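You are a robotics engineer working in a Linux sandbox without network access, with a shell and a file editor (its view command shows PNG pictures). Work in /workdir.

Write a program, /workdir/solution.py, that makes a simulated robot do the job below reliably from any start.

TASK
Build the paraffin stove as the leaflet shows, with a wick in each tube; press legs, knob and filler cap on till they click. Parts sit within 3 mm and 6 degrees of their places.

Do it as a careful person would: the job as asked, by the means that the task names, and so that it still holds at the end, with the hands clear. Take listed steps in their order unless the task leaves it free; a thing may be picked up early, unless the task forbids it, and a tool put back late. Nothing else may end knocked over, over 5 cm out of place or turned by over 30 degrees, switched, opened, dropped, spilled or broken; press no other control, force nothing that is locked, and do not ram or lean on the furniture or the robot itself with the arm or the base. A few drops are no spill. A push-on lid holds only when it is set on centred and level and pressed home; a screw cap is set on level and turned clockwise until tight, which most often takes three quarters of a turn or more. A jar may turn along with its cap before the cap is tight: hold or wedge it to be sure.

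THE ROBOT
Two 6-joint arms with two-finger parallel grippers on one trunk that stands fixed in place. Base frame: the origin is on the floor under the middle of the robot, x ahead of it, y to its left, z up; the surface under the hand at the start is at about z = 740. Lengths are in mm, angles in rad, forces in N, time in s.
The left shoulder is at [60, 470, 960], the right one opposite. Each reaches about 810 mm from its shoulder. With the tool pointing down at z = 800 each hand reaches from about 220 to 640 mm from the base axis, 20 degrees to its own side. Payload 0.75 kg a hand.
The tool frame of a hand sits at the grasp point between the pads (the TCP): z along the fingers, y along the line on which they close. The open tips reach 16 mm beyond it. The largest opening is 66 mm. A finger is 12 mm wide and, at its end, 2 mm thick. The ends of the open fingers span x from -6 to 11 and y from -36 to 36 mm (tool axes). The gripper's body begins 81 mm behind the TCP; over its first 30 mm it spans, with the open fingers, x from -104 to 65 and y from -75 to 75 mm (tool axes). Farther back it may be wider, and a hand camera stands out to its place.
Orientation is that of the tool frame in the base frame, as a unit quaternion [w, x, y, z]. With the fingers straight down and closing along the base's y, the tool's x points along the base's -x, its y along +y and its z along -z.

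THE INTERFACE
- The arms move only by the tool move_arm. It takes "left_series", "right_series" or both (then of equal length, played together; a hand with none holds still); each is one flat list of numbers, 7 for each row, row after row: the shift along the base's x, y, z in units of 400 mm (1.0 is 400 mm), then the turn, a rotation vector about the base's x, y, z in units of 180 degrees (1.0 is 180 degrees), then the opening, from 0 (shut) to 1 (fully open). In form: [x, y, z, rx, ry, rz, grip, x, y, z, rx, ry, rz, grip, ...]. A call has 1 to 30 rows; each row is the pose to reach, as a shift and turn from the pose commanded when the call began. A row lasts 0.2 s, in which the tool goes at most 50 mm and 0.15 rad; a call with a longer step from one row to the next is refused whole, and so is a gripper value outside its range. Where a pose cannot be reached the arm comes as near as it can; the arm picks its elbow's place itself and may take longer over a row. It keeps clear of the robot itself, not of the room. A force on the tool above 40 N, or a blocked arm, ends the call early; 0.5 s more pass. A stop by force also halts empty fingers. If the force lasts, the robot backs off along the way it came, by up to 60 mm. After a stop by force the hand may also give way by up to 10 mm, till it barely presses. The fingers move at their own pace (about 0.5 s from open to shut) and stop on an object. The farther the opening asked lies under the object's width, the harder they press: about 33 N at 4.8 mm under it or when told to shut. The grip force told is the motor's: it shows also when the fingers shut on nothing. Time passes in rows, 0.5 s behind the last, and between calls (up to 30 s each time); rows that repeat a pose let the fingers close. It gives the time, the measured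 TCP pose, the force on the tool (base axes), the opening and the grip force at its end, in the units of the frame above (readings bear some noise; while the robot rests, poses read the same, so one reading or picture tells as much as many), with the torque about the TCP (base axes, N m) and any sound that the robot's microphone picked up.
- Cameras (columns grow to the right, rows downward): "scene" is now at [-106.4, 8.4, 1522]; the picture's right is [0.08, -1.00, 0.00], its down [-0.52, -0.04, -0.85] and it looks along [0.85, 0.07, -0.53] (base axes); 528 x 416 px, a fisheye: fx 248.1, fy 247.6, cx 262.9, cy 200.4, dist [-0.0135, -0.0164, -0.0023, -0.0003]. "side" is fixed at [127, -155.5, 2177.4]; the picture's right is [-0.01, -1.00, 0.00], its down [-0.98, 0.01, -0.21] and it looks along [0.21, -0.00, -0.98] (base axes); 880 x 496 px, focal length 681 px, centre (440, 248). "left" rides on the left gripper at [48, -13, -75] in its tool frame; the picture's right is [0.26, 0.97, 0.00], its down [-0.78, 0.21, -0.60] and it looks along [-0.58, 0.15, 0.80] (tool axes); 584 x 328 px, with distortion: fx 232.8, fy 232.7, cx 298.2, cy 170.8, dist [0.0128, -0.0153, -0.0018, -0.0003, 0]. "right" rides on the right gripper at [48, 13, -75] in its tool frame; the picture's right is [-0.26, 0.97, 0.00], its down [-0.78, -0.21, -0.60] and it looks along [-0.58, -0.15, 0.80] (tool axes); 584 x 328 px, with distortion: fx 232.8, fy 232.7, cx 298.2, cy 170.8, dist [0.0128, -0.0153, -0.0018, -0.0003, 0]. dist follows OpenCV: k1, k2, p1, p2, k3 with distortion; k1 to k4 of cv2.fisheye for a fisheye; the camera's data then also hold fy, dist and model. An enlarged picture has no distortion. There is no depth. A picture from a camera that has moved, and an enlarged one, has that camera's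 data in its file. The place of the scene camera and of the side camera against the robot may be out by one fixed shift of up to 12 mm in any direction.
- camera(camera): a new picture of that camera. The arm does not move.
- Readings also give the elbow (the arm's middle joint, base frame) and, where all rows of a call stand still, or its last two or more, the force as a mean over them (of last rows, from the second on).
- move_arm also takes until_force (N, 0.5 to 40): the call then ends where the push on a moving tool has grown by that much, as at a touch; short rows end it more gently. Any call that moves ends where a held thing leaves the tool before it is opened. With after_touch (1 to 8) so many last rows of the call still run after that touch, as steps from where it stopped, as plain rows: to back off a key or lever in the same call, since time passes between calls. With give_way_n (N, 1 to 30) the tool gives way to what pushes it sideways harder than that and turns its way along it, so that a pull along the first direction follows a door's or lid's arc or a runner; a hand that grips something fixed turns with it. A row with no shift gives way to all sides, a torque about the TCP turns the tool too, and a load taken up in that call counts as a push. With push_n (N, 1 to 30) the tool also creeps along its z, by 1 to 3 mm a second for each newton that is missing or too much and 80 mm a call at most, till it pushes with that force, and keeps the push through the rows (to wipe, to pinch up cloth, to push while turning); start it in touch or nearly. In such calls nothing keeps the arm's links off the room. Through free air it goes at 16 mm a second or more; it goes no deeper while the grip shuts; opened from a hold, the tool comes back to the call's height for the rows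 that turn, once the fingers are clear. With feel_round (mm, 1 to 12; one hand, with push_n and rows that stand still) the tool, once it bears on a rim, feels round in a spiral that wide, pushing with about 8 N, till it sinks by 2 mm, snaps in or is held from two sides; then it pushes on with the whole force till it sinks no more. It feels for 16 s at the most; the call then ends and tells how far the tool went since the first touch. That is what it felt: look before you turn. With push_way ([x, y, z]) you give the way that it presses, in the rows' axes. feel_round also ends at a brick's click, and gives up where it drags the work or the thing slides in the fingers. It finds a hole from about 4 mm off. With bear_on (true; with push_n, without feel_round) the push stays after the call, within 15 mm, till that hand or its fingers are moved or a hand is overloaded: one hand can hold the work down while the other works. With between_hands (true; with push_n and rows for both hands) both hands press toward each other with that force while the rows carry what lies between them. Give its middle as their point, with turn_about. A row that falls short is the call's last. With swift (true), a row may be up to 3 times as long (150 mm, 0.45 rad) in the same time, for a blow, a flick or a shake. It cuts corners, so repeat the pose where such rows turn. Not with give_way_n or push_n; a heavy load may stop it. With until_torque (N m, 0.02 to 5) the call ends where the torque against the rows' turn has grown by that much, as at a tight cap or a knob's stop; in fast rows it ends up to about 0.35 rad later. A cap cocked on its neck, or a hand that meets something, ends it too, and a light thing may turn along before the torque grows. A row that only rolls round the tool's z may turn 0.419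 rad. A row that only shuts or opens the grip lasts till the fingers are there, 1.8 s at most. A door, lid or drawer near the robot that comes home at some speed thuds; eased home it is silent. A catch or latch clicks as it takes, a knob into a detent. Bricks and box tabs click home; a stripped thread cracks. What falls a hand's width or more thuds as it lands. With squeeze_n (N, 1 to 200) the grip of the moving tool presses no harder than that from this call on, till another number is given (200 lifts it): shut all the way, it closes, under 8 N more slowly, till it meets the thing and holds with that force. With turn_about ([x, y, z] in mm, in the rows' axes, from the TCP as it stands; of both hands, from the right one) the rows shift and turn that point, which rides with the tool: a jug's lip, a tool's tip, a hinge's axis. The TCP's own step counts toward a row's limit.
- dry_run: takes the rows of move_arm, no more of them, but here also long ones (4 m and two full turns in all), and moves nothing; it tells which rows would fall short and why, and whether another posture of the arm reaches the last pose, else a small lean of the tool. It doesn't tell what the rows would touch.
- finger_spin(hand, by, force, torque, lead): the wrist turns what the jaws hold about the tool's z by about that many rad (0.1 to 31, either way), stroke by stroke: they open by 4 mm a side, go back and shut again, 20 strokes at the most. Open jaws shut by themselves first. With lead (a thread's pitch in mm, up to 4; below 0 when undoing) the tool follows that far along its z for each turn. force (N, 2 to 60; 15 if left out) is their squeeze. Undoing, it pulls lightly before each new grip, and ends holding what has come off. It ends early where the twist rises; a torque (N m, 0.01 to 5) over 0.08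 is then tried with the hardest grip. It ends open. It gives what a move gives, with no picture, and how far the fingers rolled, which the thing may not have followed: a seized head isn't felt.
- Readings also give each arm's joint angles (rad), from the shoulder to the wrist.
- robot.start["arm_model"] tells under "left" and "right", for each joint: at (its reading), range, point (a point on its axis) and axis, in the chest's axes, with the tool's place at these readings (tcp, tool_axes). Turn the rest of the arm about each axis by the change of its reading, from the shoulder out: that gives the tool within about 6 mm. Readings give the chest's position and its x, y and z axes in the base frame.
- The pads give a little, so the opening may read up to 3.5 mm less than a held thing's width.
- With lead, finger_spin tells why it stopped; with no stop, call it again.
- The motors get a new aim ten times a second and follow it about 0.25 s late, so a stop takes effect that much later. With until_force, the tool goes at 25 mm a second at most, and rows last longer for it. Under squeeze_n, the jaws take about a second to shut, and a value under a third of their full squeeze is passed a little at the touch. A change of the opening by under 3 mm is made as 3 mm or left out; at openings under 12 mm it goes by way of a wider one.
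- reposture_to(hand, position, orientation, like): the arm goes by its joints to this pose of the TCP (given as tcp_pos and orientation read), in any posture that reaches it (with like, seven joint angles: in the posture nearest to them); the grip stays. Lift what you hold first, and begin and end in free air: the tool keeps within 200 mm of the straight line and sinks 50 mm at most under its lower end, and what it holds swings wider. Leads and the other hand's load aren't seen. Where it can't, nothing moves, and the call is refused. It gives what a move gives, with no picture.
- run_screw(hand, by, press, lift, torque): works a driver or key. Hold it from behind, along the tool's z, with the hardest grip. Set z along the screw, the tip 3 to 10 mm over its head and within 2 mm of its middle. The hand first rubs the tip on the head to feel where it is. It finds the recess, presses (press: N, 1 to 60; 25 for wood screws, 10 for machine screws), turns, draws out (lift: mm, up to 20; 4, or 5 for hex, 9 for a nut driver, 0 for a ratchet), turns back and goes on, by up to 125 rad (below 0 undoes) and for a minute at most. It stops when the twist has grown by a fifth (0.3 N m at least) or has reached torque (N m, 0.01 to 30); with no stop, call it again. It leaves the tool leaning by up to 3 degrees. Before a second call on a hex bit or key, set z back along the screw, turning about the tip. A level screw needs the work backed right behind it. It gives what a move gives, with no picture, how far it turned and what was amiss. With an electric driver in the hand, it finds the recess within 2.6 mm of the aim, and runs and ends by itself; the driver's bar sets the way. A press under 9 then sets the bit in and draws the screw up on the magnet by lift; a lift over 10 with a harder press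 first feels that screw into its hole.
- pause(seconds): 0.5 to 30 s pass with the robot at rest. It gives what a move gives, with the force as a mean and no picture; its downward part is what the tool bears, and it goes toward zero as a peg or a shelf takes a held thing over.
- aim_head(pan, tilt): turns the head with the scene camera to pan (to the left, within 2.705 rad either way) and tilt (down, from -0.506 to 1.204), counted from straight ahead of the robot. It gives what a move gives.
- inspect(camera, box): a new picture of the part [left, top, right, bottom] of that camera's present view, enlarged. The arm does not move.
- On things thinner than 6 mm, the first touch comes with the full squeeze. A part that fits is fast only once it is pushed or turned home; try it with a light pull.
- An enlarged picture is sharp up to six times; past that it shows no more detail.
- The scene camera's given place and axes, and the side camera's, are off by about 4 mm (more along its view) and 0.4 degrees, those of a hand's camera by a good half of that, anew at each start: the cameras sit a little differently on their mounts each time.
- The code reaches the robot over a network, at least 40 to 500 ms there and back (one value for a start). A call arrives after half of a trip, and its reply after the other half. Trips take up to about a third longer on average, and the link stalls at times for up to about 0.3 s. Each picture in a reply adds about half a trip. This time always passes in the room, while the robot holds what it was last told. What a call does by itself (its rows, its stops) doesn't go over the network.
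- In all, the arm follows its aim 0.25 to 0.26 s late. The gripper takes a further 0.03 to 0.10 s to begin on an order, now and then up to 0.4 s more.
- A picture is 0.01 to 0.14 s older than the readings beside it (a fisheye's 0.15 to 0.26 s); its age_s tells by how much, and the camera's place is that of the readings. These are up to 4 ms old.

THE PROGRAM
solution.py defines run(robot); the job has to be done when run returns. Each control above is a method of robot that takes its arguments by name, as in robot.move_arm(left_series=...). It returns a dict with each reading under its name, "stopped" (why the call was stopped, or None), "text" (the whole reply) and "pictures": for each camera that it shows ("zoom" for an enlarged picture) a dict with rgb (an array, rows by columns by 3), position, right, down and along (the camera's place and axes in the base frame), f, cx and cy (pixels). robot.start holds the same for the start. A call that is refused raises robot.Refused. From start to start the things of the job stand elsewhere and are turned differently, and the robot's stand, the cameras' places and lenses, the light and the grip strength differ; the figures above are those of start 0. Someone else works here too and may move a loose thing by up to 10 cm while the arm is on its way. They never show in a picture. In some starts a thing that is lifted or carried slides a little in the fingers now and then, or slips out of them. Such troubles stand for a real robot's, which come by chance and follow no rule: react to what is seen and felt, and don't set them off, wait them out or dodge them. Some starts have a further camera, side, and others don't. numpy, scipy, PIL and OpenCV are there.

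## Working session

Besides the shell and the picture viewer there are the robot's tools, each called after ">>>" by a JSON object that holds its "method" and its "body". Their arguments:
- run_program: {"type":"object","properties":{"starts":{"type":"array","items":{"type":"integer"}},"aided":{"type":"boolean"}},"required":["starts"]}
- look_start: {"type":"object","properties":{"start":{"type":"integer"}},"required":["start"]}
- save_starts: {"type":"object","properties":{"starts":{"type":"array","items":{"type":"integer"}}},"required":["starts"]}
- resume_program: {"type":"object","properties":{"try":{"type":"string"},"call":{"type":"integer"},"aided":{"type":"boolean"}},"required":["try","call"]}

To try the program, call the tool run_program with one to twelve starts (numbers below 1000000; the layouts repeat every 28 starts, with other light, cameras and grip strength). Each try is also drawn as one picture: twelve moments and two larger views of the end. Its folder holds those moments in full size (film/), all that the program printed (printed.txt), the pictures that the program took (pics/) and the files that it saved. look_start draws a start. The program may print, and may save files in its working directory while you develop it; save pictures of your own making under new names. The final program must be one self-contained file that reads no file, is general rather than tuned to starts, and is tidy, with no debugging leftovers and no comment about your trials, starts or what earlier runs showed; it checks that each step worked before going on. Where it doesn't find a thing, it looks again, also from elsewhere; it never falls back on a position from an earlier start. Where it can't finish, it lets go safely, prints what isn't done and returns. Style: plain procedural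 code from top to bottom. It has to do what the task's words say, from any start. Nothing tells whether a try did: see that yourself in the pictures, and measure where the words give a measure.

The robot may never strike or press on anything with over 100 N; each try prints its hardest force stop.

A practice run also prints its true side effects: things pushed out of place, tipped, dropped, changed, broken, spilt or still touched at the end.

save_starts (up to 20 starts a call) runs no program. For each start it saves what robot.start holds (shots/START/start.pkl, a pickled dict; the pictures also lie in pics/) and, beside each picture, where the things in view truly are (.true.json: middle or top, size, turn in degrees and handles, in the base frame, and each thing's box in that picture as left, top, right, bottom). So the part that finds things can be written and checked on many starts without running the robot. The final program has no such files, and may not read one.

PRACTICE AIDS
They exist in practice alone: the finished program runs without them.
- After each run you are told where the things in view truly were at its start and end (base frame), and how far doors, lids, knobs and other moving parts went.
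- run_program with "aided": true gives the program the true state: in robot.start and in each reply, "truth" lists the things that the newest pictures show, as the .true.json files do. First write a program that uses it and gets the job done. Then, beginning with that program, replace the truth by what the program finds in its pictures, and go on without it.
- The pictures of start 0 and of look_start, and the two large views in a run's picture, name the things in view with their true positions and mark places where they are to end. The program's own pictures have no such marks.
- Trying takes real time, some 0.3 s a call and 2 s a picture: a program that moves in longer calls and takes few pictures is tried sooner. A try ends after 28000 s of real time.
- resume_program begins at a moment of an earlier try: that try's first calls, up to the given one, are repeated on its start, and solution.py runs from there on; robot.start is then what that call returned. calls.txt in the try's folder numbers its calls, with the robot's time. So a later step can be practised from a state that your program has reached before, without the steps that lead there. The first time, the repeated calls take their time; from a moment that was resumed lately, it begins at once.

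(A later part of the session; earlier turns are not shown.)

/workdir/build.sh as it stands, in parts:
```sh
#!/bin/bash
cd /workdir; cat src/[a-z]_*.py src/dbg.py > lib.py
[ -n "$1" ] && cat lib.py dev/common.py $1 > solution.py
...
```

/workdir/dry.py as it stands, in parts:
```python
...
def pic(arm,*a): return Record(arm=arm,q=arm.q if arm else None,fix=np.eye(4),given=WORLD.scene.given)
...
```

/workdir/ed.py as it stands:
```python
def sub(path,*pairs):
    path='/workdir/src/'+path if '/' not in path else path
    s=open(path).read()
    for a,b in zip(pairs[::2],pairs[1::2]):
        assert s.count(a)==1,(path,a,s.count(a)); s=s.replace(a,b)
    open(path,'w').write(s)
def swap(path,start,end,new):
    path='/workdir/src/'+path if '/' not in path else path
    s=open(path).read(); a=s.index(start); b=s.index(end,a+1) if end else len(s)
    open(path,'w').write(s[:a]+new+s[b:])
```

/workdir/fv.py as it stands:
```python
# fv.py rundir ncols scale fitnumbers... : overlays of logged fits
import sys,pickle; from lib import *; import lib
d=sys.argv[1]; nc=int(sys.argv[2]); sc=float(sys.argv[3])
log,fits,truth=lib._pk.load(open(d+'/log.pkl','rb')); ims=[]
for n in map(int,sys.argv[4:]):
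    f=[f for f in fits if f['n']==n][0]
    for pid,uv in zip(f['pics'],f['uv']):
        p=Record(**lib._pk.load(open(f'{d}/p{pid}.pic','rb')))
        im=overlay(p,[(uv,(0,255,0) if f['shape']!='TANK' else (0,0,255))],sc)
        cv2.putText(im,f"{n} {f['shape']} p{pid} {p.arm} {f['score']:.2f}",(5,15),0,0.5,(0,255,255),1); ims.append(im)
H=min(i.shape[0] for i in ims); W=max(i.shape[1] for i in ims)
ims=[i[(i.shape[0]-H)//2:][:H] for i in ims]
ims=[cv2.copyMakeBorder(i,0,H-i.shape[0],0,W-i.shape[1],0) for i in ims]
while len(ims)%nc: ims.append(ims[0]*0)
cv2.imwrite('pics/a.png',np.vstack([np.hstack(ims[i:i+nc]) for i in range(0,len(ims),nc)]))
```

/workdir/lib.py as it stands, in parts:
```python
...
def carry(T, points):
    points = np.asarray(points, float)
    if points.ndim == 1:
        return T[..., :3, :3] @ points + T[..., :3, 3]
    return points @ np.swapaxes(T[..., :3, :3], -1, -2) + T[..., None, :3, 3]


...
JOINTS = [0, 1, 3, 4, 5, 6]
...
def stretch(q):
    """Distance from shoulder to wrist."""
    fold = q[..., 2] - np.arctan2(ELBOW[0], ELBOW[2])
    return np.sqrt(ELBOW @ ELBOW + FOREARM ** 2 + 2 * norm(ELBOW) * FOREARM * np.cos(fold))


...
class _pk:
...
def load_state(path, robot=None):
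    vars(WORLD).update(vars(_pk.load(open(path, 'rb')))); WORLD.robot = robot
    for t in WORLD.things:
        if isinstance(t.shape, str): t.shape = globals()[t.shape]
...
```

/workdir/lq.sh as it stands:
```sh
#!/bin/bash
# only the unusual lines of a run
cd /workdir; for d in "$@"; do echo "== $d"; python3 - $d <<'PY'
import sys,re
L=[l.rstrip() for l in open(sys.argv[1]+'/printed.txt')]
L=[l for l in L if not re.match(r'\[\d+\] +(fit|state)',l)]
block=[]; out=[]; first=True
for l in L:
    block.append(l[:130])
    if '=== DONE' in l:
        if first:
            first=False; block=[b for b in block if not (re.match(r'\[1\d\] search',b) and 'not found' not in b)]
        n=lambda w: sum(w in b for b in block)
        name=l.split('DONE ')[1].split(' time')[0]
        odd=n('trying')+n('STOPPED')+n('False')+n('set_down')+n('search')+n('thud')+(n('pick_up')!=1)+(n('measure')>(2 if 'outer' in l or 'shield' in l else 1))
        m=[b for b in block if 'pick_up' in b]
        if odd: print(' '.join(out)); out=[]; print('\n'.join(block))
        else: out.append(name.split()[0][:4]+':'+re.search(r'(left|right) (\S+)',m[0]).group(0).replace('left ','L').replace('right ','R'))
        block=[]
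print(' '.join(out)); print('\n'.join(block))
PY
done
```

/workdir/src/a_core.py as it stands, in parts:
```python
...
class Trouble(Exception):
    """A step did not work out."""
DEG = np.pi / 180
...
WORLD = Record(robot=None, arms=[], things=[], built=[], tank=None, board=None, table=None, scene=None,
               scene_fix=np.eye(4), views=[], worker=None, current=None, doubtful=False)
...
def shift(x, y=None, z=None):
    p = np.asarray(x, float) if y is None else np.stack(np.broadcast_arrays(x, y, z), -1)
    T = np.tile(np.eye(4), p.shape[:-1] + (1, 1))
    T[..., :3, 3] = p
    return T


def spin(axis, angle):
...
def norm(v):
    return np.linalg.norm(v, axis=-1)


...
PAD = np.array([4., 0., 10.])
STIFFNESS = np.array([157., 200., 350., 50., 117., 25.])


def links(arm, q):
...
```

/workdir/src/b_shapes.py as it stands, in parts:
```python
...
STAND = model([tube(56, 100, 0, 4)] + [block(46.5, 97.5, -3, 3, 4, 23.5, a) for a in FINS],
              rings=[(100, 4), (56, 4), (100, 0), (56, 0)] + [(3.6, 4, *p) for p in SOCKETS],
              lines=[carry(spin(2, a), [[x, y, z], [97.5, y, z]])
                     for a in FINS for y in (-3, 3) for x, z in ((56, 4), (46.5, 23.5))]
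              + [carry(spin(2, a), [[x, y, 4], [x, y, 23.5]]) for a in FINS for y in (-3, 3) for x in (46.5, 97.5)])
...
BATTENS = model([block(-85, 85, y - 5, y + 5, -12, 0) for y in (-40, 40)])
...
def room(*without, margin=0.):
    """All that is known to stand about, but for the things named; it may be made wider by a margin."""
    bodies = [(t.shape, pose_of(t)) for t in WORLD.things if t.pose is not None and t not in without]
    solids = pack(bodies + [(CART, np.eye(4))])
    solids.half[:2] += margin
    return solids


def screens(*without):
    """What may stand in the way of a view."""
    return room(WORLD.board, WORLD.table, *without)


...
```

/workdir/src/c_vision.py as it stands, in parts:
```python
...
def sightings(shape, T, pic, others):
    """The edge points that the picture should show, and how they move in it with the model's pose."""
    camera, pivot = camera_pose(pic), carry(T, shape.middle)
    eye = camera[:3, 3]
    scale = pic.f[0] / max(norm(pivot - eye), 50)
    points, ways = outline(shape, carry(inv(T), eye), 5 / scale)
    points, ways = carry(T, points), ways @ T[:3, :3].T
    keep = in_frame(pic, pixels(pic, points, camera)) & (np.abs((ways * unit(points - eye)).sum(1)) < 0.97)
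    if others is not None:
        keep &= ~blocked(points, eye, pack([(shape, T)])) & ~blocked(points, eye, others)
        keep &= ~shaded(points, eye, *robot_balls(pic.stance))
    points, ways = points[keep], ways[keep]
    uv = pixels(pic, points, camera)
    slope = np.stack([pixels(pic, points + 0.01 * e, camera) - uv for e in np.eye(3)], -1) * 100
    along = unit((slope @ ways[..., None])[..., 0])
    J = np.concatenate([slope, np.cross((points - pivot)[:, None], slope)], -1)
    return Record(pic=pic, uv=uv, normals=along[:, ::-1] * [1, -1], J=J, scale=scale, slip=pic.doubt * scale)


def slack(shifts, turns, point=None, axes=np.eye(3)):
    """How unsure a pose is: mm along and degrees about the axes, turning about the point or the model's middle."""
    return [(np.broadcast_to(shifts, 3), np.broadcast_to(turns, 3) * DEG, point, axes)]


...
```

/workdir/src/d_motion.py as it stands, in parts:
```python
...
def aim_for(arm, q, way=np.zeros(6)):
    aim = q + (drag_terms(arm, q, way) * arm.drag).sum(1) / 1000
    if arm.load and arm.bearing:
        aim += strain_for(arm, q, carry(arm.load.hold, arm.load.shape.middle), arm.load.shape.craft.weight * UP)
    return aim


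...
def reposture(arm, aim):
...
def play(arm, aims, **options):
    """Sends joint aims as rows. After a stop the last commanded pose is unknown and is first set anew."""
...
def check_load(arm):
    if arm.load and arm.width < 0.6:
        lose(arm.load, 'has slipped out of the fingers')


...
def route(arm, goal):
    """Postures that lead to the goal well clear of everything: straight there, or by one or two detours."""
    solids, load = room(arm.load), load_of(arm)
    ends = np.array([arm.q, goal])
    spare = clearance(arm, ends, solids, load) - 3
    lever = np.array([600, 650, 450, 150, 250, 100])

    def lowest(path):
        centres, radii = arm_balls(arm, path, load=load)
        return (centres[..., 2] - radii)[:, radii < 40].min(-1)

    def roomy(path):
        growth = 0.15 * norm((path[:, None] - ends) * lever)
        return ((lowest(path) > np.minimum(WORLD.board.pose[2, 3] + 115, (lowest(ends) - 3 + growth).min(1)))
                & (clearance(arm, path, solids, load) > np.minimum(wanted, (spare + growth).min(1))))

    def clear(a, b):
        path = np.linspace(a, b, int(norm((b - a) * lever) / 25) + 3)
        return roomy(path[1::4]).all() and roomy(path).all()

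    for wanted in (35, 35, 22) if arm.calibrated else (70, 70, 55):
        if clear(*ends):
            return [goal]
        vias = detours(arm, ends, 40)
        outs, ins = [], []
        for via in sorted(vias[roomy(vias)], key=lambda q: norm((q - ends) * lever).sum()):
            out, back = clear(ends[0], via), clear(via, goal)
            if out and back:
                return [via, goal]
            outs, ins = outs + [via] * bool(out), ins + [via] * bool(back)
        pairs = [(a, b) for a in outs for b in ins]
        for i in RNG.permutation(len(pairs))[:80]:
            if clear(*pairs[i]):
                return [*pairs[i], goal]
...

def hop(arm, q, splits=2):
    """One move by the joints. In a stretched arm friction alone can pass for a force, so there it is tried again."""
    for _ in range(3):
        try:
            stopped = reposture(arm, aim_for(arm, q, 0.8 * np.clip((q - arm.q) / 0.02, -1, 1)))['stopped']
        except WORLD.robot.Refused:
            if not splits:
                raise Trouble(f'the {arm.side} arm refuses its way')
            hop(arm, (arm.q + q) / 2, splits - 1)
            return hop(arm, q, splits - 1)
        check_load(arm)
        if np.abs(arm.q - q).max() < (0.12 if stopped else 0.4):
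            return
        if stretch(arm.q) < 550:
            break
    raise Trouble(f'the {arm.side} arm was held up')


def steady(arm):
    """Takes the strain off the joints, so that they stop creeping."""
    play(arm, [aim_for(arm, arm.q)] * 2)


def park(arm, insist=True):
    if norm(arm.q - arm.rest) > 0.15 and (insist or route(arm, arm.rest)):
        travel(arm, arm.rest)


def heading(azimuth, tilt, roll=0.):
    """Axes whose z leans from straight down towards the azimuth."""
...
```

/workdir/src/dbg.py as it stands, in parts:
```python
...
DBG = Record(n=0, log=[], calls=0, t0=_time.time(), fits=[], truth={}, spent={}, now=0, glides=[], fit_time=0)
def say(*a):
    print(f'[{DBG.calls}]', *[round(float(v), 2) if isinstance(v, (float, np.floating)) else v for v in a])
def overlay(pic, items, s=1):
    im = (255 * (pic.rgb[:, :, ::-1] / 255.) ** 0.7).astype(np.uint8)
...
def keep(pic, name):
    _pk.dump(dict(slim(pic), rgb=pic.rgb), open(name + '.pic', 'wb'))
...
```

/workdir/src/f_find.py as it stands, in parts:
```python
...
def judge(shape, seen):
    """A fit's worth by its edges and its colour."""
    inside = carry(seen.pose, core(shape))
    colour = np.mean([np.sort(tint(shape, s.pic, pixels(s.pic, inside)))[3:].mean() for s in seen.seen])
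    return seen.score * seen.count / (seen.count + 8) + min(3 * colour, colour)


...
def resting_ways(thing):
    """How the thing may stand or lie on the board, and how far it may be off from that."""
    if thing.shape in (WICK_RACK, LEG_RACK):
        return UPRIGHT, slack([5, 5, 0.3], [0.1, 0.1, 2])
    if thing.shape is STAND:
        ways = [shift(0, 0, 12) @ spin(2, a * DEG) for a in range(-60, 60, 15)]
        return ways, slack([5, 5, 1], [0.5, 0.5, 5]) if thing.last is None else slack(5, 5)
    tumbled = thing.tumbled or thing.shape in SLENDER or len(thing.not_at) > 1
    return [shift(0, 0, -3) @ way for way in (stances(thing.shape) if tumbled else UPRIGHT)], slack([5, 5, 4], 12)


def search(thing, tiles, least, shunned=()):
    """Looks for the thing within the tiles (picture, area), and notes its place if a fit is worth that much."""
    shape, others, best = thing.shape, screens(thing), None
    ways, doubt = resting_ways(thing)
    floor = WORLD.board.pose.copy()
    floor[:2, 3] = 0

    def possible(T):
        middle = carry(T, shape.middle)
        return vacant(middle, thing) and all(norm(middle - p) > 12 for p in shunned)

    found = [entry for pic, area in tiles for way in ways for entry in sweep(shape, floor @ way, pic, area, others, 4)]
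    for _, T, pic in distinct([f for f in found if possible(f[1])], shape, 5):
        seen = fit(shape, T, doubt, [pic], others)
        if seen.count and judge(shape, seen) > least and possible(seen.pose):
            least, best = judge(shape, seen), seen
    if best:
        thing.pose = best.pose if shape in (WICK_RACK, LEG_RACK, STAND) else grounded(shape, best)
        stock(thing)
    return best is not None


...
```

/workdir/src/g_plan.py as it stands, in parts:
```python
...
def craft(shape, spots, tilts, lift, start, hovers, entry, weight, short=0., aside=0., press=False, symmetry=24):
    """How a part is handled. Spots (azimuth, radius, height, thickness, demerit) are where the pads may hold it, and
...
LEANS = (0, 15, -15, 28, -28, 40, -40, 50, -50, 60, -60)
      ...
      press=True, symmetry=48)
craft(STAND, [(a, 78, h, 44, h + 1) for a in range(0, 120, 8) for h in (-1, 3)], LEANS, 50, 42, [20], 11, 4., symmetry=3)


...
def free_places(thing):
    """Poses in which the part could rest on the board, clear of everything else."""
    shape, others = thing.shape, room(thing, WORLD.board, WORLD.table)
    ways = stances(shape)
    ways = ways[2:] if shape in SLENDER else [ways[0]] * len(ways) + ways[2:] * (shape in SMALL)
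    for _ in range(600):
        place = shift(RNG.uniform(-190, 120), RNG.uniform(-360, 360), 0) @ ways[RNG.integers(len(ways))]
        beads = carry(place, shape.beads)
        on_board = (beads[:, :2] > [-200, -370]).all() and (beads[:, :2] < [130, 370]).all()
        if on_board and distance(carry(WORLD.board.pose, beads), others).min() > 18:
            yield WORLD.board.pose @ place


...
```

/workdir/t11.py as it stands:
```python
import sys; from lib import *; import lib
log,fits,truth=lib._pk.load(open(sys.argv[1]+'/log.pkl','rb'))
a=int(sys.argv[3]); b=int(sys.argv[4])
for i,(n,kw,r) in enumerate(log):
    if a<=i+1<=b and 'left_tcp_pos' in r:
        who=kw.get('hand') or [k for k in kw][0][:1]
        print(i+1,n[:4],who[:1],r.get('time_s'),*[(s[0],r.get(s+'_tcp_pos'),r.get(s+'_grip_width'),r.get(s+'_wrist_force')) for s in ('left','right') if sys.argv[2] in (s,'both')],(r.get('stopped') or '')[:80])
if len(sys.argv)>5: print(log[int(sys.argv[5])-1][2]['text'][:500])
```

```bash
cd /workdir && ./lq.sh runs/028_start1 runs/028_start3 runs/028_start5 runs/028_start22 | cut -c1-140 | grep -v "real time"
```

```text
== runs/028_start1
fill:R-7.0 knob:R-5.4 wick:L-4.6 wick:L-1.7 wick:L-2.9 wick:L-1.2 wick:L-2.1 wick:L-0.9 wick:L-1.7 wick:L-1.4 inne:R-0.4 oute:R-5.2
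[457] pick_up wind shield right -4.0 t50d h81 width 2.8 [5.9, 3.6, -3.5]
[463] measure [ -2.4   -3.93 107.75] [-0.66 -0.69]
[466] measure [-1.64  5.79 23.56] [-0.5  -0.83]
[469] measure [-2.61  0.39 18.68] [0.39 0.31]
[471] enter True [1.46 0.97 0.26] [-0.33 -0.14] [9.1, 11.6, 4.6]
[476] seated True wind shield [-0.18  0.9   0.31] [ 0.15 -0.08]
[476] === DONE wind shield 13 time 686.6 real 958.71
flam:R-0.6 leg:R-9.8 leg:L-0.1 leg:R-0.5
[601] pick_up pot stand left -11.5 t50u h3 width 45.6 [5.7, -0.2, -5.7]
[603] STOPPED reposture_to stopped (left hand): the held thing left the tool; the commanded pose is now the measured one
trying again: the pot stand has slipped out of the fingers
[616] pick_up pot stand left -11.4 t40u h-1 width 45.6 [-1.3, -0.1, -5.3]
[624] measure [-1.18 -0.9  23.93] [-0.31  1.39]
[627] enter True [-0.4  -1.2   3.39] [-0.18  0.12] [17.7, -13.2, 1.6]
[632] seated True pot stand [-0.57 -0.46 -1.3 ] [-0.24  0.69]
[632] === DONE pot stand 18 time 907.9 real 1317.94

the stove is built
== runs/028_start3

trying again: the left arm could not be calibrated
[162] pick_up filler cap right -1.9 t30d h11 width 27.8 [3.0, 3.5, -3.6]
[172] measure [-0.83 -2.07 19.02] [-0.31  0.03]
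[174] enter True [-0.09 -0.23  1.96] [ 0.18 -0.  ] [10.6, 4.7, -1.5]
[175] SOUND heard: snap
[176] press True [ 0.08  0.17 -0.46] [-0.31 -0.29]
[178] === DONE filler cap 1 time 251.2 real 264.76
knob:R-8.4 wick:R-1.9 wick:R-2.7 wick:R-4.0 wick:L-2.2 wick:L-5.7 wick:L-1.1 wick:L-2.8 wick:L-1.8 inne:R0.2 oute:R-0.1 wind:R-0.2 flam:R0.8
[662] pick_up pot stand left -11.2 t50u h3 width 45.6 [7.6, -3.8, -5.9]
[664] STOPPED reposture_to stopped (left hand): the held thing left the tool; the commanded pose is now the measured one
trying again: the pot stand has slipped out of the fingers
[677] pick_up pot stand left -9.4 t50u h3 width 45.6 [9.5, -3.2, -6.6]
[679] STOPPED reposture_to stopped (left hand): the held thing left the tool; the commanded pose is now the measured one
[679] SOUND heard: thud
trying again: the pot stand has slipped out of the fingers
[687] search pot stand [ 644. -180.  768.] [ 0.02 -0.04  1.  ]
trying again: the pot stand is no longer where it was
[707] search pot stand [ 631. -170.  780.] [0.03 0.06 1.  ]
trying again: the pot stand is no longer where it was
[722] search pot stand not found
[724] search pot stand not found
[727] search pot stand not found
[730] search pot stand not found
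[734] search pot stand not found
[736] search pot stand [329. 109. 798.] [0.   0.07 1.  ]
[750] pick_up pot stand right -3.3 t28d h3 width 45.5 [1.7, 1.2, -3.9]
[752] STOPPED reposture_to stopped (right hand): F 40 N ; the commanded pose is now the measured one
[753] STOPPED reposture_to stopped (right hand): F 40 N ; the commanded pose is now the measured one
[754] STOPPED reposture_to stopped (right hand): F 40 N ; the commanded pose is now the measured one
trying again: the right arm was held up
[756] STOPPED reposture_to stopped (right hand): F 40 N ; the commanded pose is now the measured one
[757] STOPPED reposture_to stopped (right hand): F 40 N ; the commanded pose is now the measured one
trying again: the right arm was held up
[759] STOPPED reposture_to stopped (right hand): F 40 N ; the commanded pose is now the measured one
trying again: the right arm was held up
[761] STOPPED reposture_to stopped (right hand): F 40 N ; the commanded pose is now the measured one
trying again: the right arm was held up
[763] STOPPED reposture_to stopped (right hand): F 40 N ; the commanded pose is now the measured one
trying again: the right arm was held up
[765] STOPPED reposture_to stopped (right hand): F 40 N ; the commanded pose is now the measured one
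trying again: the right arm was held up
stopped: the pot stand could not be fitted; not fitted: pot stand
while clearing away: there is no place for the pot stand
== runs/028_start5

[113] pick_up filler cap left -8.9 t20d h14 width 27.7 [1.7, -2.0, -1.0]
[122] set_down filler cap [361.78 -47.65 752.56] [ 0. -0.  1.]
[134] pick_up filler cap right -8.3 t50d h14 width 27.4 [1.1, 6.2, -3.5]
[147] measure [ 0.08 -0.44 18.5 ] [ 0.   -0.65]
[148] enter True [0.34 0.27 4.87] [-0.67  0.23] [5.2, 3.6, -1.5]
[150] SOUND heard: snap
[151] press True [-0.12  0.1  -0.38] [-0.25  0.23]
[153] === DONE filler cap 1 time 272.1 real 317.52

[166] pick_up knob left -7.7 t85d h14 width 18.0 [2.3, -2.8, -1.4]
[174] set_down knob [390.18 237.99 762.06] [ 0.99  0.15 -0.  ]
[183] pick_up knob left -3.1 t75d h14 width 17.3 [7.0, -4.6, -1.2]
[192] measure [-1.07 -0.06 23.49] [2.76 1.04]
[195] enter True [-0.18  0.57  5.16] [0.04 0.01] [0.5, 1.0, -0.9]
[197] SOUND heard: snap
[198] press True [ 0.15 -0.1   0.05] [0.01 0.29]
[200] === DONE knob 2 time 352.6 real 422.26
wick:L-1.6 wick:L-1.4 wick:L-1.8 wick:L-0.8 wick:L-0.8 wick:L-0.8 wick:L-1.1 wick:L-1.6 inne:L1.5 oute:R-7.6 wind:R-5.2
[531] pick_up flame spreader left -0.2 t40d h21 width 12.6 [-3.0, 5.6, -1.9]
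[533] STOPPED reposture_to stopped (left hand): F 40 N ; the commanded pose is now the measured one
[534] STOPPED reposture_to stopped (left hand): F 40 N ; the commanded pose is now the measured one
[542] measure [ 1.8  -1.16 19.41] [0.11 0.21]
[544] enter True [0.43 0.06 0.07] [0.04 0.2 ] [-0.7, -0.9, -1.9]
[549] seated True flame spreader [ 1.07  0.27 -0.05] [ 0.05 -0.23]
[549] === DONE flame spreader 14 time 883.8 real 1182.6
leg:L-2.3 leg:L0.8 leg:R-0.2 pot:L-5.5
the stove is built
== runs/028_start22
fill:R-3.0 knob:R-6.6 wick:R-2.6 wick:L-5.0 wick:L-6.7 wick:L-1.6 wick:L-5.9 wick:L-1.2 wick:L-3.1
[387] pick_up wick left -2.2 t60d h73 width 6.3 [0.0, -0.4, -2.2]
[397] measure [ 5.75 -2.87 75.63] [-0.35  0.71]
[401] measure [-1.42 -0.86 74.84] [ 0.45 -0.35]
[404] enter True [-0.08  0.36 55.8 ] [ 0.18 -0.05] [-2.5, 6.4, -4.1]
[409] seated True wick [-0.34 -0.29  0.09] [-0.32  0.11]
[409] === DONE wick 10 time 689.3 real 871.55
inne:R0.0
[448] pick_up outer sleeve right -1.5 t28u h79 width 3.1 [-1.6, 0.5, -0.6]
[457] measure [  1.52  -3.84 104.24] [-0.47 -0.17]
[461] measure [-1.09  0.53 20.09] [-0.38 -0.72]
[475] enter False [2.36 1.97 4.12] [-0.32 -0.35] [5.6, 1.4, 5.9]
[485] measure [-1.28  3.13 20.52] [-0.11 -1.16]
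[487] enter True [-0.03  1.54 -0.12] [ 0.17 -0.1 ] [5.4, 2.8, 4.2]
[492] seated True outer sleeve [ 0.62 -0.36 -0.37] [ 0.12 -0.29]
[492] === DONE outer sleeve 12 time 814.7 real 1090.97
wind:R-2.3 flam:R0.5 leg:R-2.6 leg:L-0.2 leg:R0.0
[653] pick_up pot stand left -1.2 t15u h-1 width 44.8 [6.8, -3.2, -4.0]
[669] pick_up pot stand right -7.2 t28d h-1 width 44.8 [-0.4, 0.8, 0.0]
[681] measure [ 2.81  0.72 25.47] [-0.5  -0.51]
[685] enter True [-0.04 -0.17  2.72] [-0.03 -0.04] [4.9, 5.4, -2.3]
[690] seated True pot stand [-0.57 -0.42 -2.13] [ 0.1  -0.06]
[690] === DONE pot stand 18 time 1142.7 real 1570.0

the stove is built
```

```bash
cd /workdir && grep -n "STAND" runs/028_start3/printed.txt | sed -n '1,200p' | awk '$6>0.4' | cut -c1-120; python3 t11.py runs/028_start3 right 748 765 752 | cut -c1-150;  python3 t11.py runs/028_start5 left 531 536 533 | cut -c1-150
```

```text
23:[14]   fit21 STAND [14] sc 0.71 n 422 [ 4.54  0.22 -1.55] [-0.35 -0.16 -0.15]
419:[657]   fit298 STAND [657] sc 0.69 n 214 [-1.15  0.61  0.64] [ 0.74 -0.01  0.07]
420:[659]   fit299 STAND [657, 659] sc 0.68 n 363 [-0.06  0.08  0.03] [ 0.02  0.05 -0.02]
425:[669]   fit301 STAND [669] sc 0.78 n 428 [  5.87 -10.25  -0.66] [-0.18 -0.16 -3.24]
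426:[672]   fit302 STAND [672] sc 0.69 n 214 [-0.25 -0.5   0.55] [ 0.28  0.09 -0.05]
427:[674]   fit303 STAND [672, 674] sc 0.67 n 362 [0.16 0.09 0.06] [-0.03  0.1  -0.04]
434:[687]   fit306 STAND [686] sc 0.67 n 104 [ 5.67 -5.48 -8.3 ] [ 2.07  0.94 -0.42]
444:[707]   fit314 STAND [706] sc 0.80 n 84 [-6.82  1.95  3.58] [-3.35  1.78  0.01]
484:[736]   fit347 STAND [736] sc 0.73 n 238 [-14.41  12.63  21.1 ] [ -4.27  -0.4  -12.61]
486:[739]   fit348 STAND [739] sc 0.78 n 393 [-0.81  0.65  1.44] [0.6  0.26 0.19]
487:[745]   fit349 STAND [745] sc 0.61 n 207 [0.39 0.1  0.63] [-0.06  0.03 -0.2 ]
488:[747]   fit350 STAND [745, 747] sc 0.61 n 354 [-0.01  0.01  0.18] [-0.14  0.06 -0.05]
748 move r 1047.1 ('r', [395.9, 65.3, 797.0], 56.9, [-5.8, -9.2, -2.0]) 
749 move r 1048.6 ('r', [395.6, 65.6, 797.3], 45.5, [-5.3, -5.0, 0.2]) 
750 move r 1050.8 ('r', [396.4, 68.1, 850.9], 45.5, [1.7, 1.2, -3.9]) 
752 repo r 1052.7 ('r', [402.4, 73.4, 860.4], 45.5, [-9.5, -16.1, -4.7]) stopped (right hand): the force on the tool passed its limit at 40 N (the rea
753 repo r 1053.9 ('r', [404.4, 78.4, 864.7], 45.5, [-2.0, -4.4, -7.1]) stopped (right hand): the force on the tool passed its limit at 40 N (the read
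754 repo r 1055.0 ('r', [403.7, 83.4, 869.0], 45.5, [3.9, 8.1, -13.0]) stopped (right hand): the force on the tool passed its limit at 40 N (the readi
756 repo r 1057.0 ('r', [405.0, 73.3, 868.9], 45.5, [-5.6, -13.5, -2.5]) stopped (right hand): the force on the tool passed its limit at 40 N (the rea
757 repo r 1058.1 ('r', [402.0, 62.0, 859.8], 45.5, [-2.1, -5.1, -6.4]) stopped (right hand): the force on the tool passed its limit at 40 N (the read
759 repo r 1059.7 ('r', [407.0, 54.8, 862.1], 45.5, [-3.2, -5.0, -6.8]) stopped (right hand): the force on the tool passed its limit at 40 N (the read
761 repo r 1062.2 ('r', [406.2, 54.8, 868.5], 45.5, [3.3, 5.2, -9.9]) stopped (right hand): the force on the tool passed its limit at 40 N (the readin
763 repo r 1064.0 ('r', [399.1, 56.1, 869.1], 45.5, [-7.9, -12.8, -5.6]) stopped (right hand): the force on the tool passed its limit at 40 N (the rea
765 repo r 1065.8 ('r', [402.4, 43.4, 871.7], 45.5, [-5.2, -9.0, -4.8]) stopped (right hand): the force on the tool passed its limit at 40 N (the read
time_s: 1052.7
left_tcp_pos: [365.3, 438.1, 1130.0]
left_orientation: [0.265, 0.046, 0.963, -0.017]
left_wrist_force: [1.0, 1.0, 2.0]
left_ft_torque: [-0.05, 0.18, 0.0]
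left_grip_width: 65.7
left_grip_force: 0.1
left_joint angles: [0.101, -0.499, 0.0, 1.904, 0.007, 1.199, 0.005]
left_elbow: [-31.0, 479.1, 1252.0]
right_tcp_pos: [402.4, 73.4, 860.4]
right_orientation: [0.24, -0.548, 0.801, 0.026]
right_wrist_force: [-9.5, -16.1, -4.7]
right_ft_torque: [0.09, -0.33, 0.11]
right_grip_width: 45.5
ri
531 move l 861.5 ('l', [335.3, -134.1, 839.5], 12.6, [-3.0, 5.6, -1.9]) 
533 repo l 863.5 ('l', [440.1, -116.6, 939.5], 12.6, [-8.9, 7.1, -0.6]) stopped (left hand): the force on the tool passed its limit at 40 N (the readi
534 repo l 864.9 ('l', [482.3, -96.9, 985.0], 12.6, [1.6, -0.6, -1.4]) stopped (left hand): the force on the tool passed its limit at 40 N (the readin
535 repo l 866.0 ('l', [486.2, -76.7, 1118.5], 12.6, [-0.6, -0.3, -6.1]) 
536 repo l 867.4 ('l', [493.8, 63.3, 1033.8], 12.6, [16.5, -10.6, 1.9]) 
time_s: 863.5
left_tcp_pos: [440.1, -116.6, 939.5]
left_orientation: [0.313, 0.564, 0.699, -0.31]
left_wrist_force: [-8.9, 7.1, -0.6]
left_ft_torque: [-0.18, -0.12, 0.19]
left_grip_width: 12.6
left_grip_force: 32.3
left_joint angles: [0.871, 0.862, 0.0, 0.871, 0.721, 0.728, -0.869]
left_elbow: [232.1, 265.9, 1109.9]
right_tcp_pos: [364.7, -440.6, 1128.6]
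right_orientation: [0.264, -0.046, 0.963, 0.011]
right_wrist_force: [0.7, -1.7, 0.7]
right_ft_torque: [0.03, 0.23, 0.03]
right_grip_width: 13.7
```

```bash
cd /workdir && python3 fv.py runs/028_start3 2 1 306 314 347 350 && python3 - <<'EOF'
import sys; sys.path.insert(0,'/workdir')
from lib import *
from lib import _pk
for d,s,idx in (('runs/028_start3','right',range(750,766)),('runs/028_start5','left',range(531,537))):
    log,fits,truth=_pk.load(open(d+'/log.pkl','rb'))
    for i in idx:
        n,kw,r=log[i-1]
        if s+'_joint angles' in r:
            q=np.array(r[s+'_joint angles'])[JOINTS]; print(i,q,round(float(stretch(q))), np.array(kw['like'])[JOINTS] if 'like' in kw else '')
EOF
```

```text
750 [ 1.03  0.85  0.98 -0.06  0.9  -0.03] 560 
752 [ 1.06  0.84  0.99 -0.21  0.86 -0.04] 559 [ 1.15  0.31  0.97 -0.6   0.73 -0.06]
753 [ 1.09  0.84  1.02 -0.35  0.8  -0.05] 555 [ 1.15  0.31  0.97 -0.6   0.73 -0.06]
754 [ 1.11  0.83  1.04 -0.46  0.77 -0.04] 553 [ 1.15  0.31  0.96 -0.6   0.73 -0.06]
756 [ 1.09  0.82  1.04 -0.4   0.81 -0.04] 553 [ 1.07  0.13  1.17 -0.37  0.88  0.12]
757 [ 1.09  0.81  1.08 -0.4   0.83 -0.01] 548 [ 1.07  0.13  1.17 -0.37  0.88  0.12]
759 [ 1.08  0.8   1.09 -0.39  0.83  0.  ] 546 [ 1.04  0.31  1.14 -0.39  0.84  0.07]
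761 [ 1.09  0.79  1.1  -0.44  0.84  0.04] 545 [ 1.1   0.31  1.02 -0.49  0.88  0.1 ]
763 [ 1.06  0.77  1.1  -0.27  0.83  0.1 ] 545 [1.   0.29 1.14 0.04 0.79 0.27]
765 [ 1.06  0.75  1.12 -0.32  0.87  0.13] 542 [ 1.04  0.22  1.14 -0.37  0.96  0.24]
531 [ 1.03  0.9   1.05  0.62  0.67 -0.84] 551 
533 [ 0.87  0.86  0.87  0.72  0.73 -0.87] 572 [ 0.77  0.62  0.76  0.78  0.76 -0.89]
534 [ 0.8   0.84  0.81  0.76  0.75 -0.89] 578 [ 0.77  0.62  0.76  0.78  0.76 -0.89]
535 [ 0.77  0.67  0.77  0.77  0.76 -0.89] 581 [ 0.77  0.62  0.76  0.78  0.75 -0.89]
536 [ 0.59  0.48  1.14  0.58  1.03 -0.81] 540 [ 0.59  0.43  1.14  0.58  1.03 -0.81]
```

View /workdir/pics/a.png

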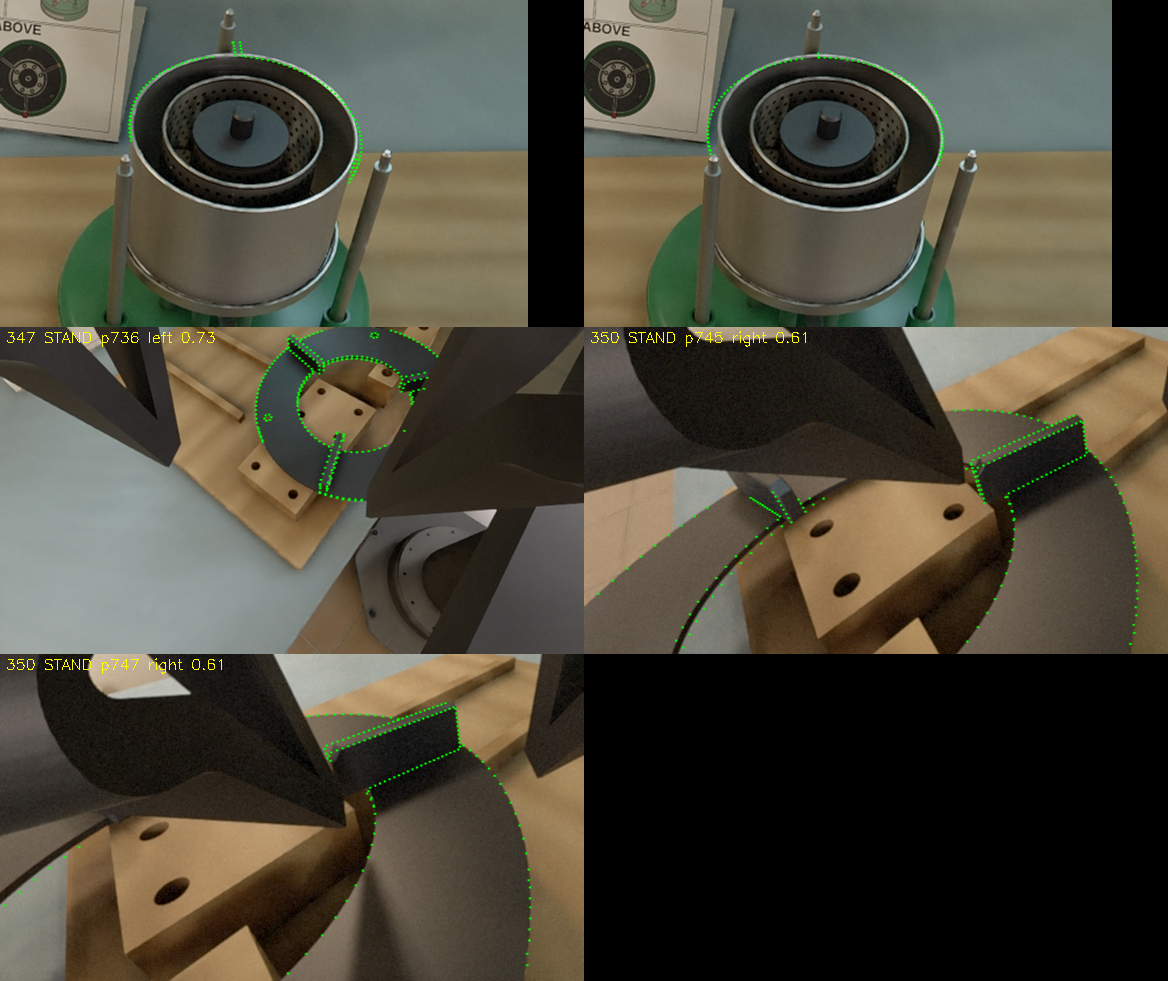

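```bash
cd /workdir && cat > /tmp/e1.py <<'EOF'
from ed import *
swap('src/d_motion.py', 'def hop(arm, q, splits=2):', 'def steady(arm):',
'''def hop(arm, q, splits=2):
    """One move by the joints. In a stretched arm friction alone can pass for a force; there it goes on slowly."""
    for _ in range(4):
        try:
            stopped = reposture(arm, aim_for(arm, q, 0.8 * np.clip((q - arm.q) / 0.02, -1, 1)))['stopped']
        except WORLD.robot.Refused:
            if not splits:
                raise Trouble(f'the {arm.side} arm refuses its way')
            hop(arm, (arm.q + q) / 2, splits - 1)
            return hop(arm, q, splits - 1)
        check_load(arm)
        if np.abs(arm.q - q).max() < (0.12 if stopped else 0.4):
            return
        if stretch(arm.q) < 500 or not creep(arm, q):
            break
    raise Trouble(f'the {arm.side} arm was held up')


def creep(arm, q):
    """Goes slowly some way towards a posture, as far as the wrist stays bent; tells whether the arm got on."""
    start, length = arm.q, norm((q - arm.q) * LEVERS)
    path = start + np.outer(np.minimum(np.arange(1, 25) * 8 / length, 1), q - start)
    path = path[np.minimum.accumulate(path[:, 4] * np.sign(start[4])) > 0.12]
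    if len(path):
        play(arm, [aim_for(arm, p, np.clip((q - start) / 0.02, -1, 1)) for p in path])
    return not len(path) or norm((arm.q - start) * LEVERS) > min(25, length / 2)


''')
sub('src/d_motion.py', '''    lever = np.array([600, 650, 450, 150, 250, 100])
''', '', 'norm((path[:, None] - ends) * lever)', 'norm((path[:, None] - ends) * LEVERS)', 'norm((b - a) * lever)', 'norm((b - a) * LEVERS)',
 'norm((q - ends) * lever)', 'norm((q - ends) * LEVERS)')
sub('src/a_core.py', '''STIFFNESS = np.array([157., 200., 350., 50., 117., 25.])
''', '''STIFFNESS = np.array([157., 200., 350., 50., 117., 25.])
LEVERS = np.array([600., 650., 450., 150., 250., 100.])
''')
sub('src/g_plan.py', '''craft(STAND, [(a, 78, h, 44, h + 1) for a in range(0, 120, 8) for h in (-1, 3)], LEANS, 50, 42, [20], 11, 4., symmetry=3)
''', '''craft(STAND, [(a, 78, h, 44, demerit) for a in range(0, 120, 8) for h, demerit in ((-3.5, 0), (-1, 2), (3, 16))], LEANS,
      50, 42, [20], 11, 4., symmetry=3)
''',
'''    """Poses in which the part could rest on the board, clear of everything else."""
    shape, others = thing.shape, room(thing, WORLD.board, WORLD.table)
''', '''    """Poses in which the part could rest on the board, clear of everything else; for the pot stand, its battens."""
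    shape, others = thing.shape, room(thing, WORLD.board, WORLD.table)
    if shape is STAND:
        yield from (t.pose @ spin(2, a * DEG) for t in WORLD.things if t.shape is BATTENS for a in range(0, 120, 10))
''')
sub('src/c_vision.py', "J=J, scale=scale, slip=pic.doubt * scale)", "J=J, scale=scale, slip=pic.doubt * scale,\n                  share=keep.mean())")
sub('src/b_shapes.py', '''def screens(*without):
    """What may stand in the way of a view."""
    return room(WORLD.board, WORLD.table, *without)
''', '''def screens(*without, margin=0.):
    """What may stand in the way of a view."""
    return room(WORLD.board, WORLD.table, *without, margin=margin)
''')
sub('src/f_find.py', '''    """A fit's worth by its edges and its colour."""''', '''    """A fit's worth by its edges, by how much of it shows, and by its colour."""''',
"    return seen.score * seen.count / (seen.count + 8) + min(3 * colour, colour)",
"    return seen.score * seen.count / (seen.count + 8) * min(4 * seen.seen[0].share, 1) + min(3 * colour, colour)",
"    shape, others, best = thing.shape, screens(thing), None", "    shape, others, best = thing.shape, screens(thing, margin=2.5), None",
'''        ways = [shift(0, 0, 12) @ spin(2, a * DEG) for a in range(-60, 60, 15)]
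        return ways, slack([5, 5, 1], [0.5, 0.5, 5]) if thing.last is None else slack(5, 5)
''', '''        levels = (12,) if thing.last is None else (8, 22, 36)
        ways = [shift(0, 0, level) @ spin(2, a * DEG) for level in levels for a in range(-60, 60, 15)]
        return ways, slack([5, 5, 1], [0.5, 0.5, 5]) if thing.last is None else slack(6, 6)
''')
sub('src/dbg.py', '''def say(*a):
    print(f'[{DBG.calls}]', *[round(float(v), 2) if isinstance(v, (float, np.floating)) else v for v in a])
''', '''import builtins as _b
def _out(*a):
    if WORLD.robot is None and not DBG.calls or DBG.__dict__.get('loud'): return _b.print(*a)
    with open('say.txt', 'a') as f: _b.print(*a, file=f)
def print(*a, **k):
    _b.print(*a, **k)
    if DBG.calls and not DBG.__dict__.get('loud'): _out(*a)
def say(*a):
    _out(f'[{DBG.calls}]', *[round(float(v), 2) if isinstance(v, (float, np.floating)) else v for v in a])
''')
EOF
python3 /tmp/e1.py && sed -i "s#/printed.txt#/say.txt#" lq.sh lp.sh && ./build.sh dev/full.py && cat dry.py | head -40; cat t7.py
```

```text
import lib,sys,time,json,glob,os
from lib import *
DBG.quiet=True
N=Record(hops=0,plays=0,note=[])
def reposture(arm,aim): arm.q=arm.aim=np.array(aim); N.hops+=1; return {'stopped':None}
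def play(arm,aims,**k):
    arm.q=arm.aim=np.array(aims[-1]); N.plays+=1; arm.width=arm.grip*66 if arm.grip else N.width
    return {'stopped':None}
lib.reposture,lib.play=reposture,play
lib.aim_for=lambda arm,q,way=None:q
lib.learn_drag=lambda *a:None
lib.refit=lambda t,p:True
lib.follow_stove=lambda:None
def pic(arm,*a): return Record(arm=arm,q=arm.q if arm else None,fix=np.eye(4),given=WORLD.scene.given)
lib.zoom=pic
lib.stove_picture=lambda arm,*a:[pic(arm)]
def fit(shape,guess,d,pics,o): return Record(pose=guess,score=.8,count=99,cover=np.eye(6)*(1e-6 if len(pics)>1 else 1))
lib.fit=fit
def press(t,s): t.fast=True; return True
lib.press=press
def release(a,f=lib.release):
    t=a.load; f(a)
    if t.arm: N.note.append('HANDED'); return
    if t.shape is WICK and t.pose[2,3]>800: t.pose=shift(0,0,-8)@t.pose
    else: t.pose=shift(0,0,2)@t.pose
lib.release=release
def pick_up(p,f=lib.pick_up):
    N.width=p.width-1.5 if p.width>3 else 3; N.note.append(f'{p.arm.side[0]}{p.merit:.0f}'); f(p)
lib.pick_up=pick_up
def watch_from(*a,f=lib.watch_from):
    r=f(*a)
    if not r: N.note.append('BLIND')
    return r
lib.watch_from=watch_from
def set_down(*a,f=lib.set_down): N.note.append('STOPOVER'); f(*a)
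lib.set_down=set_down
lib.print=lambda *a:N.note.append('['+' '.join(map(str,a))+']')
lib.ATTEMPTS=4
def named(n): return [t for t in WORLD.things if t.name == n]
def layout(s):
from lib import *
import lib,sys,time,pickle
DBG.quiet=True
for s in sys.argv[1:]:
    d=f'runs/012_start{s}/'; load_state(d+'s.state'); res=[]
    for t in WORLD.things: t.not_at=[]; t.last=None
    WORLD.board.shape=BOARD; WORLD.table=add_thing('table',TABLE,WORLD.tank.pose)
    tiles=[];k=0
    for x0,x1 in (-270,-50),(-50,240):
        for y0,y1 in (-510,-200),(-200,110),(110,420):
            p=load_pic(d+f'tile{k}.pic'); p.fix=np.eye(4); tiles.append((p,work_area(x0,x1,y0,y1)));k+=1
    for name, shape in PARTS: add_thing(name, shape)
    lib.overview=lambda: tiles
    t0=time.time(); survey(); print('start',s,round(time.time()-t0),WORLD.tank.pose[:3,3])
    print('  ',' | '.join(f"{t.name[:6]} {None if t.pose is None else carry(inv(WORLD.tank.pose)@t.pose,t.shape.middle).round().astype(int)}" for t in WORLD.things if t.name not in ('wick','leg','tank','table','battens','board')))
    save_state(f'dev/survey{s}')
```

```bash
cd /workdir && mkdir -p dev/old && cp dev/survey*.state dev/old/ && (python3 t7.py $(seq 0 13) > /tmp/a.txt 2>&1 & python3 t7.py $(seq 14 27) > /tmp/b.txt 2>&1; wait) ; python3 - <<'EOF'
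import sys; sys.path.insert(0,'/workdir')
from lib import *
for s in range(28):
    r=[]
    for d in ('dev/old','dev'):
        load_state(f'{d}/survey{s}.state'); r.append({t.name:(None if t.pose is None else carry(t.pose,t.shape.middle)) for t in WORLD.things})
    bad=[(k,r[0][k],r[1].get(k)) for k in r[0] if (r[0][k] is None)!=(r[1].get(k) is None) or r[0][k] is not None and norm(r[0][k]-r[1][k])>4]
    if bad: print(s,bad)
EOF
sed -n 40,80p dry.py; cat t36.py
```

```text
def layout(s):
    d={}
    for f in glob.glob(f'shots/{s}/pics/*.true.json'):
        for t in json.load(open(f))['things']: d[t['name']]=np.array(t['centre'][:2])
    return d
import pickle; BLOBS=pickle.load(open("dev/blobs.pkl","rb"))
def setup(s,seed=0):
    known=os.path.exists(f'dev/survey{s}.state'); rng=np.random.default_rng(s+100*seed)
    load_state('runs/013_start11/found.state'); arms,scene,fix=WORLD.arms,WORLD.scene,WORLD.scene_fix
    load_state(f'dev/survey{s if known else 11}.state'); WORLD.arms,WORLD.scene,WORLD.scene_fix=arms,scene,fix
    scene.fix=np.eye(4)
    for a in arms: a.q=a.aim=a.rest; a.bearing=False; a.retreat=None; a.load=None; a.grip=1.; a.width=66.
    for t in WORLD.things: vars(t).update(failures=0,detours=0,home=None,examined=True,fast=False,tumbled=t.shape is KNOB)
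    WORLD.built=[WORLD.tank]; WORLD.doubtful=False; WORLD.current=WORLD.worker=None
    d=layout(s); C=shift(d['stove tank'][0]+3,d['stove tank'][1],752)@inv(WORLD.tank.pose)
    for t in WORLD.things:
        if t.pose is not None: t.pose=C@t.pose
        if not known and t.name in d and t.shape in (INNER,OUTER,SHIELD,SPREADER): t.pose=shift(*d[t.name],752)
    for t in named('filler cap')+named('knob'):
        if not known or t.pose is None or seed:
            t.pose=None; v,xy,_=BLOBS[s][t.shape is KNOB]; real=-240<=xy[0]<-110 and v>.145
            for k in range(9999):
                ways=stances(t.shape); p=xy+[6,0]+rng.normal(0,3+k/10,2) if real else (rng.uniform(-215,-110),rng.uniform(-300,170))
                P=WORLD.board.pose@shift(*p,0 if p[0]>-205 else -12)@(spin(2,rng.uniform(0,7))@ways[2] if t.shape is KNOB else ways[0])
                if distance(carry(P,t.shape.beads),room(t,WORLD.table)).min()>-.5 and distance(carry(P,t.shape.beads),room(t,WORLD.board,WORLD.table)).min()>1: t.pose=P; break
if __name__=='__main__':
  for s in map(int,sys.argv[1:]):
    setup(s,int(os.environ.get('SEED',0))); P0=[carry(t.pose,t.shape.middle) for t in named("filler cap")+named("knob")]; t0=time.time(); N.hops=N.plays=0; out=[]
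    for name,nom in STEPS[:int(os.environ.get('N',99))]:
        N.note=[]
        try: lib.install(name,nom)
        except Trouble as e: out.append(name[:5]+" FAILED "+" ".join(N.note)[:90]); break
        out.append(name[:2]+':'+' '.join(N.note))
    N.note=[]; lib.clear_away(); out+=N.note
    print(s,*[carry(inv(WORLD.tank.pose),p)[:2].astype(int) for p in P0],f'{time.time()-t0:.0f}s hops {N.hops} plays {N.plays}',' '.join(out),flush=True)
from dry import *
a,b=int(sys.argv[1]),int(sys.argv[2])
for s in map(int,sys.argv[3:]):
    setup(s,0); out=[]; t0=time.time()
    for k,(name,nom) in enumerate(STEPS[:b]):
        N.note=[]
        if k<a:
            t=loose(name)[0]; t.pose=WORLD.tank.pose@nom; WORLD.built.append(t); continue
        try: lib.install(name,nom)
        except Trouble as e: out.append(name[:5]+" FAILED "+" ".join(N.note)[:90]); break
        out.append(' '.join(N.note))
    print(s,WORLD.tank.pose[:2,3].astype(int),f'{time.time()-t0:.0f}s',' | '.join(out),flush=True)Traceback (most recent call last):
  File "<stdin>", line 6, in <module>
  File "/workdir/lib.py", line 2058, in load_state
    vars(WORLD).update(vars(_pk.load(open(path, 'rb')))); WORLD.robot = robot
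                                     ~~~~^^^^^^^^^^^^
FileNotFoundError: [Errno 2] No such file or directory: 'dev/old/survey2.state'
```

```bash
cd /workdir && ls dev/old; tail -3 /tmp/a.txt | cut -c1-200; L=$(ls dev/old | sed 's/survey//;s/.state//' | tr '\n' ' '); A=$(echo $L | cut -d' ' -f1-6); B=$(echo $L | cut -d' ' -f7-);  (python3 t7.py $A > /tmp/a.txt 2>&1 & python3 t7.py $B > /tmp/b.txt 2>&1; wait) ; python3 - $L <<'EOF'
import sys; sys.path.insert(0,'/workdir')
from lib import *
for s in sys.argv[1:]:
    r=[]
    for d in ('dev/old','dev'):
        load_state(f'{d}/survey{s}.state'); r.append({t.name:(None if t.pose is None else carry(t.pose,t.shape.middle)) for t in WORLD.things})
    bad=[(k,r[0][k],r[1].get(k)) for k in r[0] if (r[0][k] is None)!=(r[1].get(k) is None) or r[0][k] is not None and norm(r[0][k]-r[1][k])>4]
    if bad: print(s,bad)
EOF
(python3 t36.py 17 18 $(seq 0 13) > /tmp/a.txt 2>&1 & python3 t36.py 17 18 $(seq 14 27) > /tmp/b.txt 2>&1; wait); cat /tmp/a.txt /tmp/b.txt | cut -c1-150
```

```text
survey0.state
survey1.state
survey11.state
survey20.state
survey21.state
survey23.state
survey27.state
survey4.state
    vars(WORLD).update(vars(_pk.load(open(path, 'rb')))); WORLD.robot = robot
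                                     ~~~~^^^^^^^^^^^^
FileNotFoundError: [Errno 2] No such file or directory: 'runs/012_start2/s.state'
21 [('leg rack', array([318.18, 172.04, 771.63]), array([315.15, 170.47, 775.81])), ('flame spreader', array([ 266.39, -156.6 ,  766.22]), None), ('knob', array([ 290.82, -122.4 ,  766.88]), array([ 285.12, -119.21,  766.02])), ('leg', array([318.27, 212.04, 840.13]), array([315.59, 210.49, 844.31]))]
23 [('leg rack', array([325.09, 179.38, 775.88]), array([320.35, 177.19, 779.13])), ('leg', array([326.55, 219.34, 844.39]), array([322.33, 217.16, 847.62]))]
0 [ 485 -171] 11s l-7 r-7 HANDED
1 [535   6] 4s l-3 r-12 HANDED
2 [ 485 -109] 4s l-3 r-14 HANDED
3 [ 486 -113] 4s l-2 r-12 HANDED
4 [489 -55] 5s l-2 r-12 HANDED
5 [487  55] 5s l-9
6 [493 -55] 5s l-3 r-14 HANDED
7 [483 -70] 7s l-2 r-13 HANDED
8 [493  27] 5s l-10
9 [491 -34] 7s l-6 r-12 HANDED
10 [495 -64] 5s l-3 r-13 HANDED
11 [483 -20] 3s l-11
12 [488 -63] 4s l-2 r-10 HANDED
13 [537 -22] 3s l-4 r-13 HANDED
14 [532  42] 4s l-11
15 [533 -20] 9s l-6 r-8 HANDED
16 [525 -55] 6s l-6 r-10 HANDED
17 [488 -71] 5s l-4 r-11 HANDED
18 [545  42] 4s l-2 r-16 HANDED
19 [483  45] 4s l-9
20 [533 -20] 4s l-2 r-15 HANDED
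21 [492  35] 3s l-10
22 [493 -99] 3s l-3 r-12 HANDED
23 [482  28] 5s l-9
24 [531  -2] 6s l-2 r-11 HANDED
25 [497 -71] 5s l-2 r-12 HANDED
26 [533 -20] 6s l-6 r-12 HANDED
27 [489  44] 4s l-8
```

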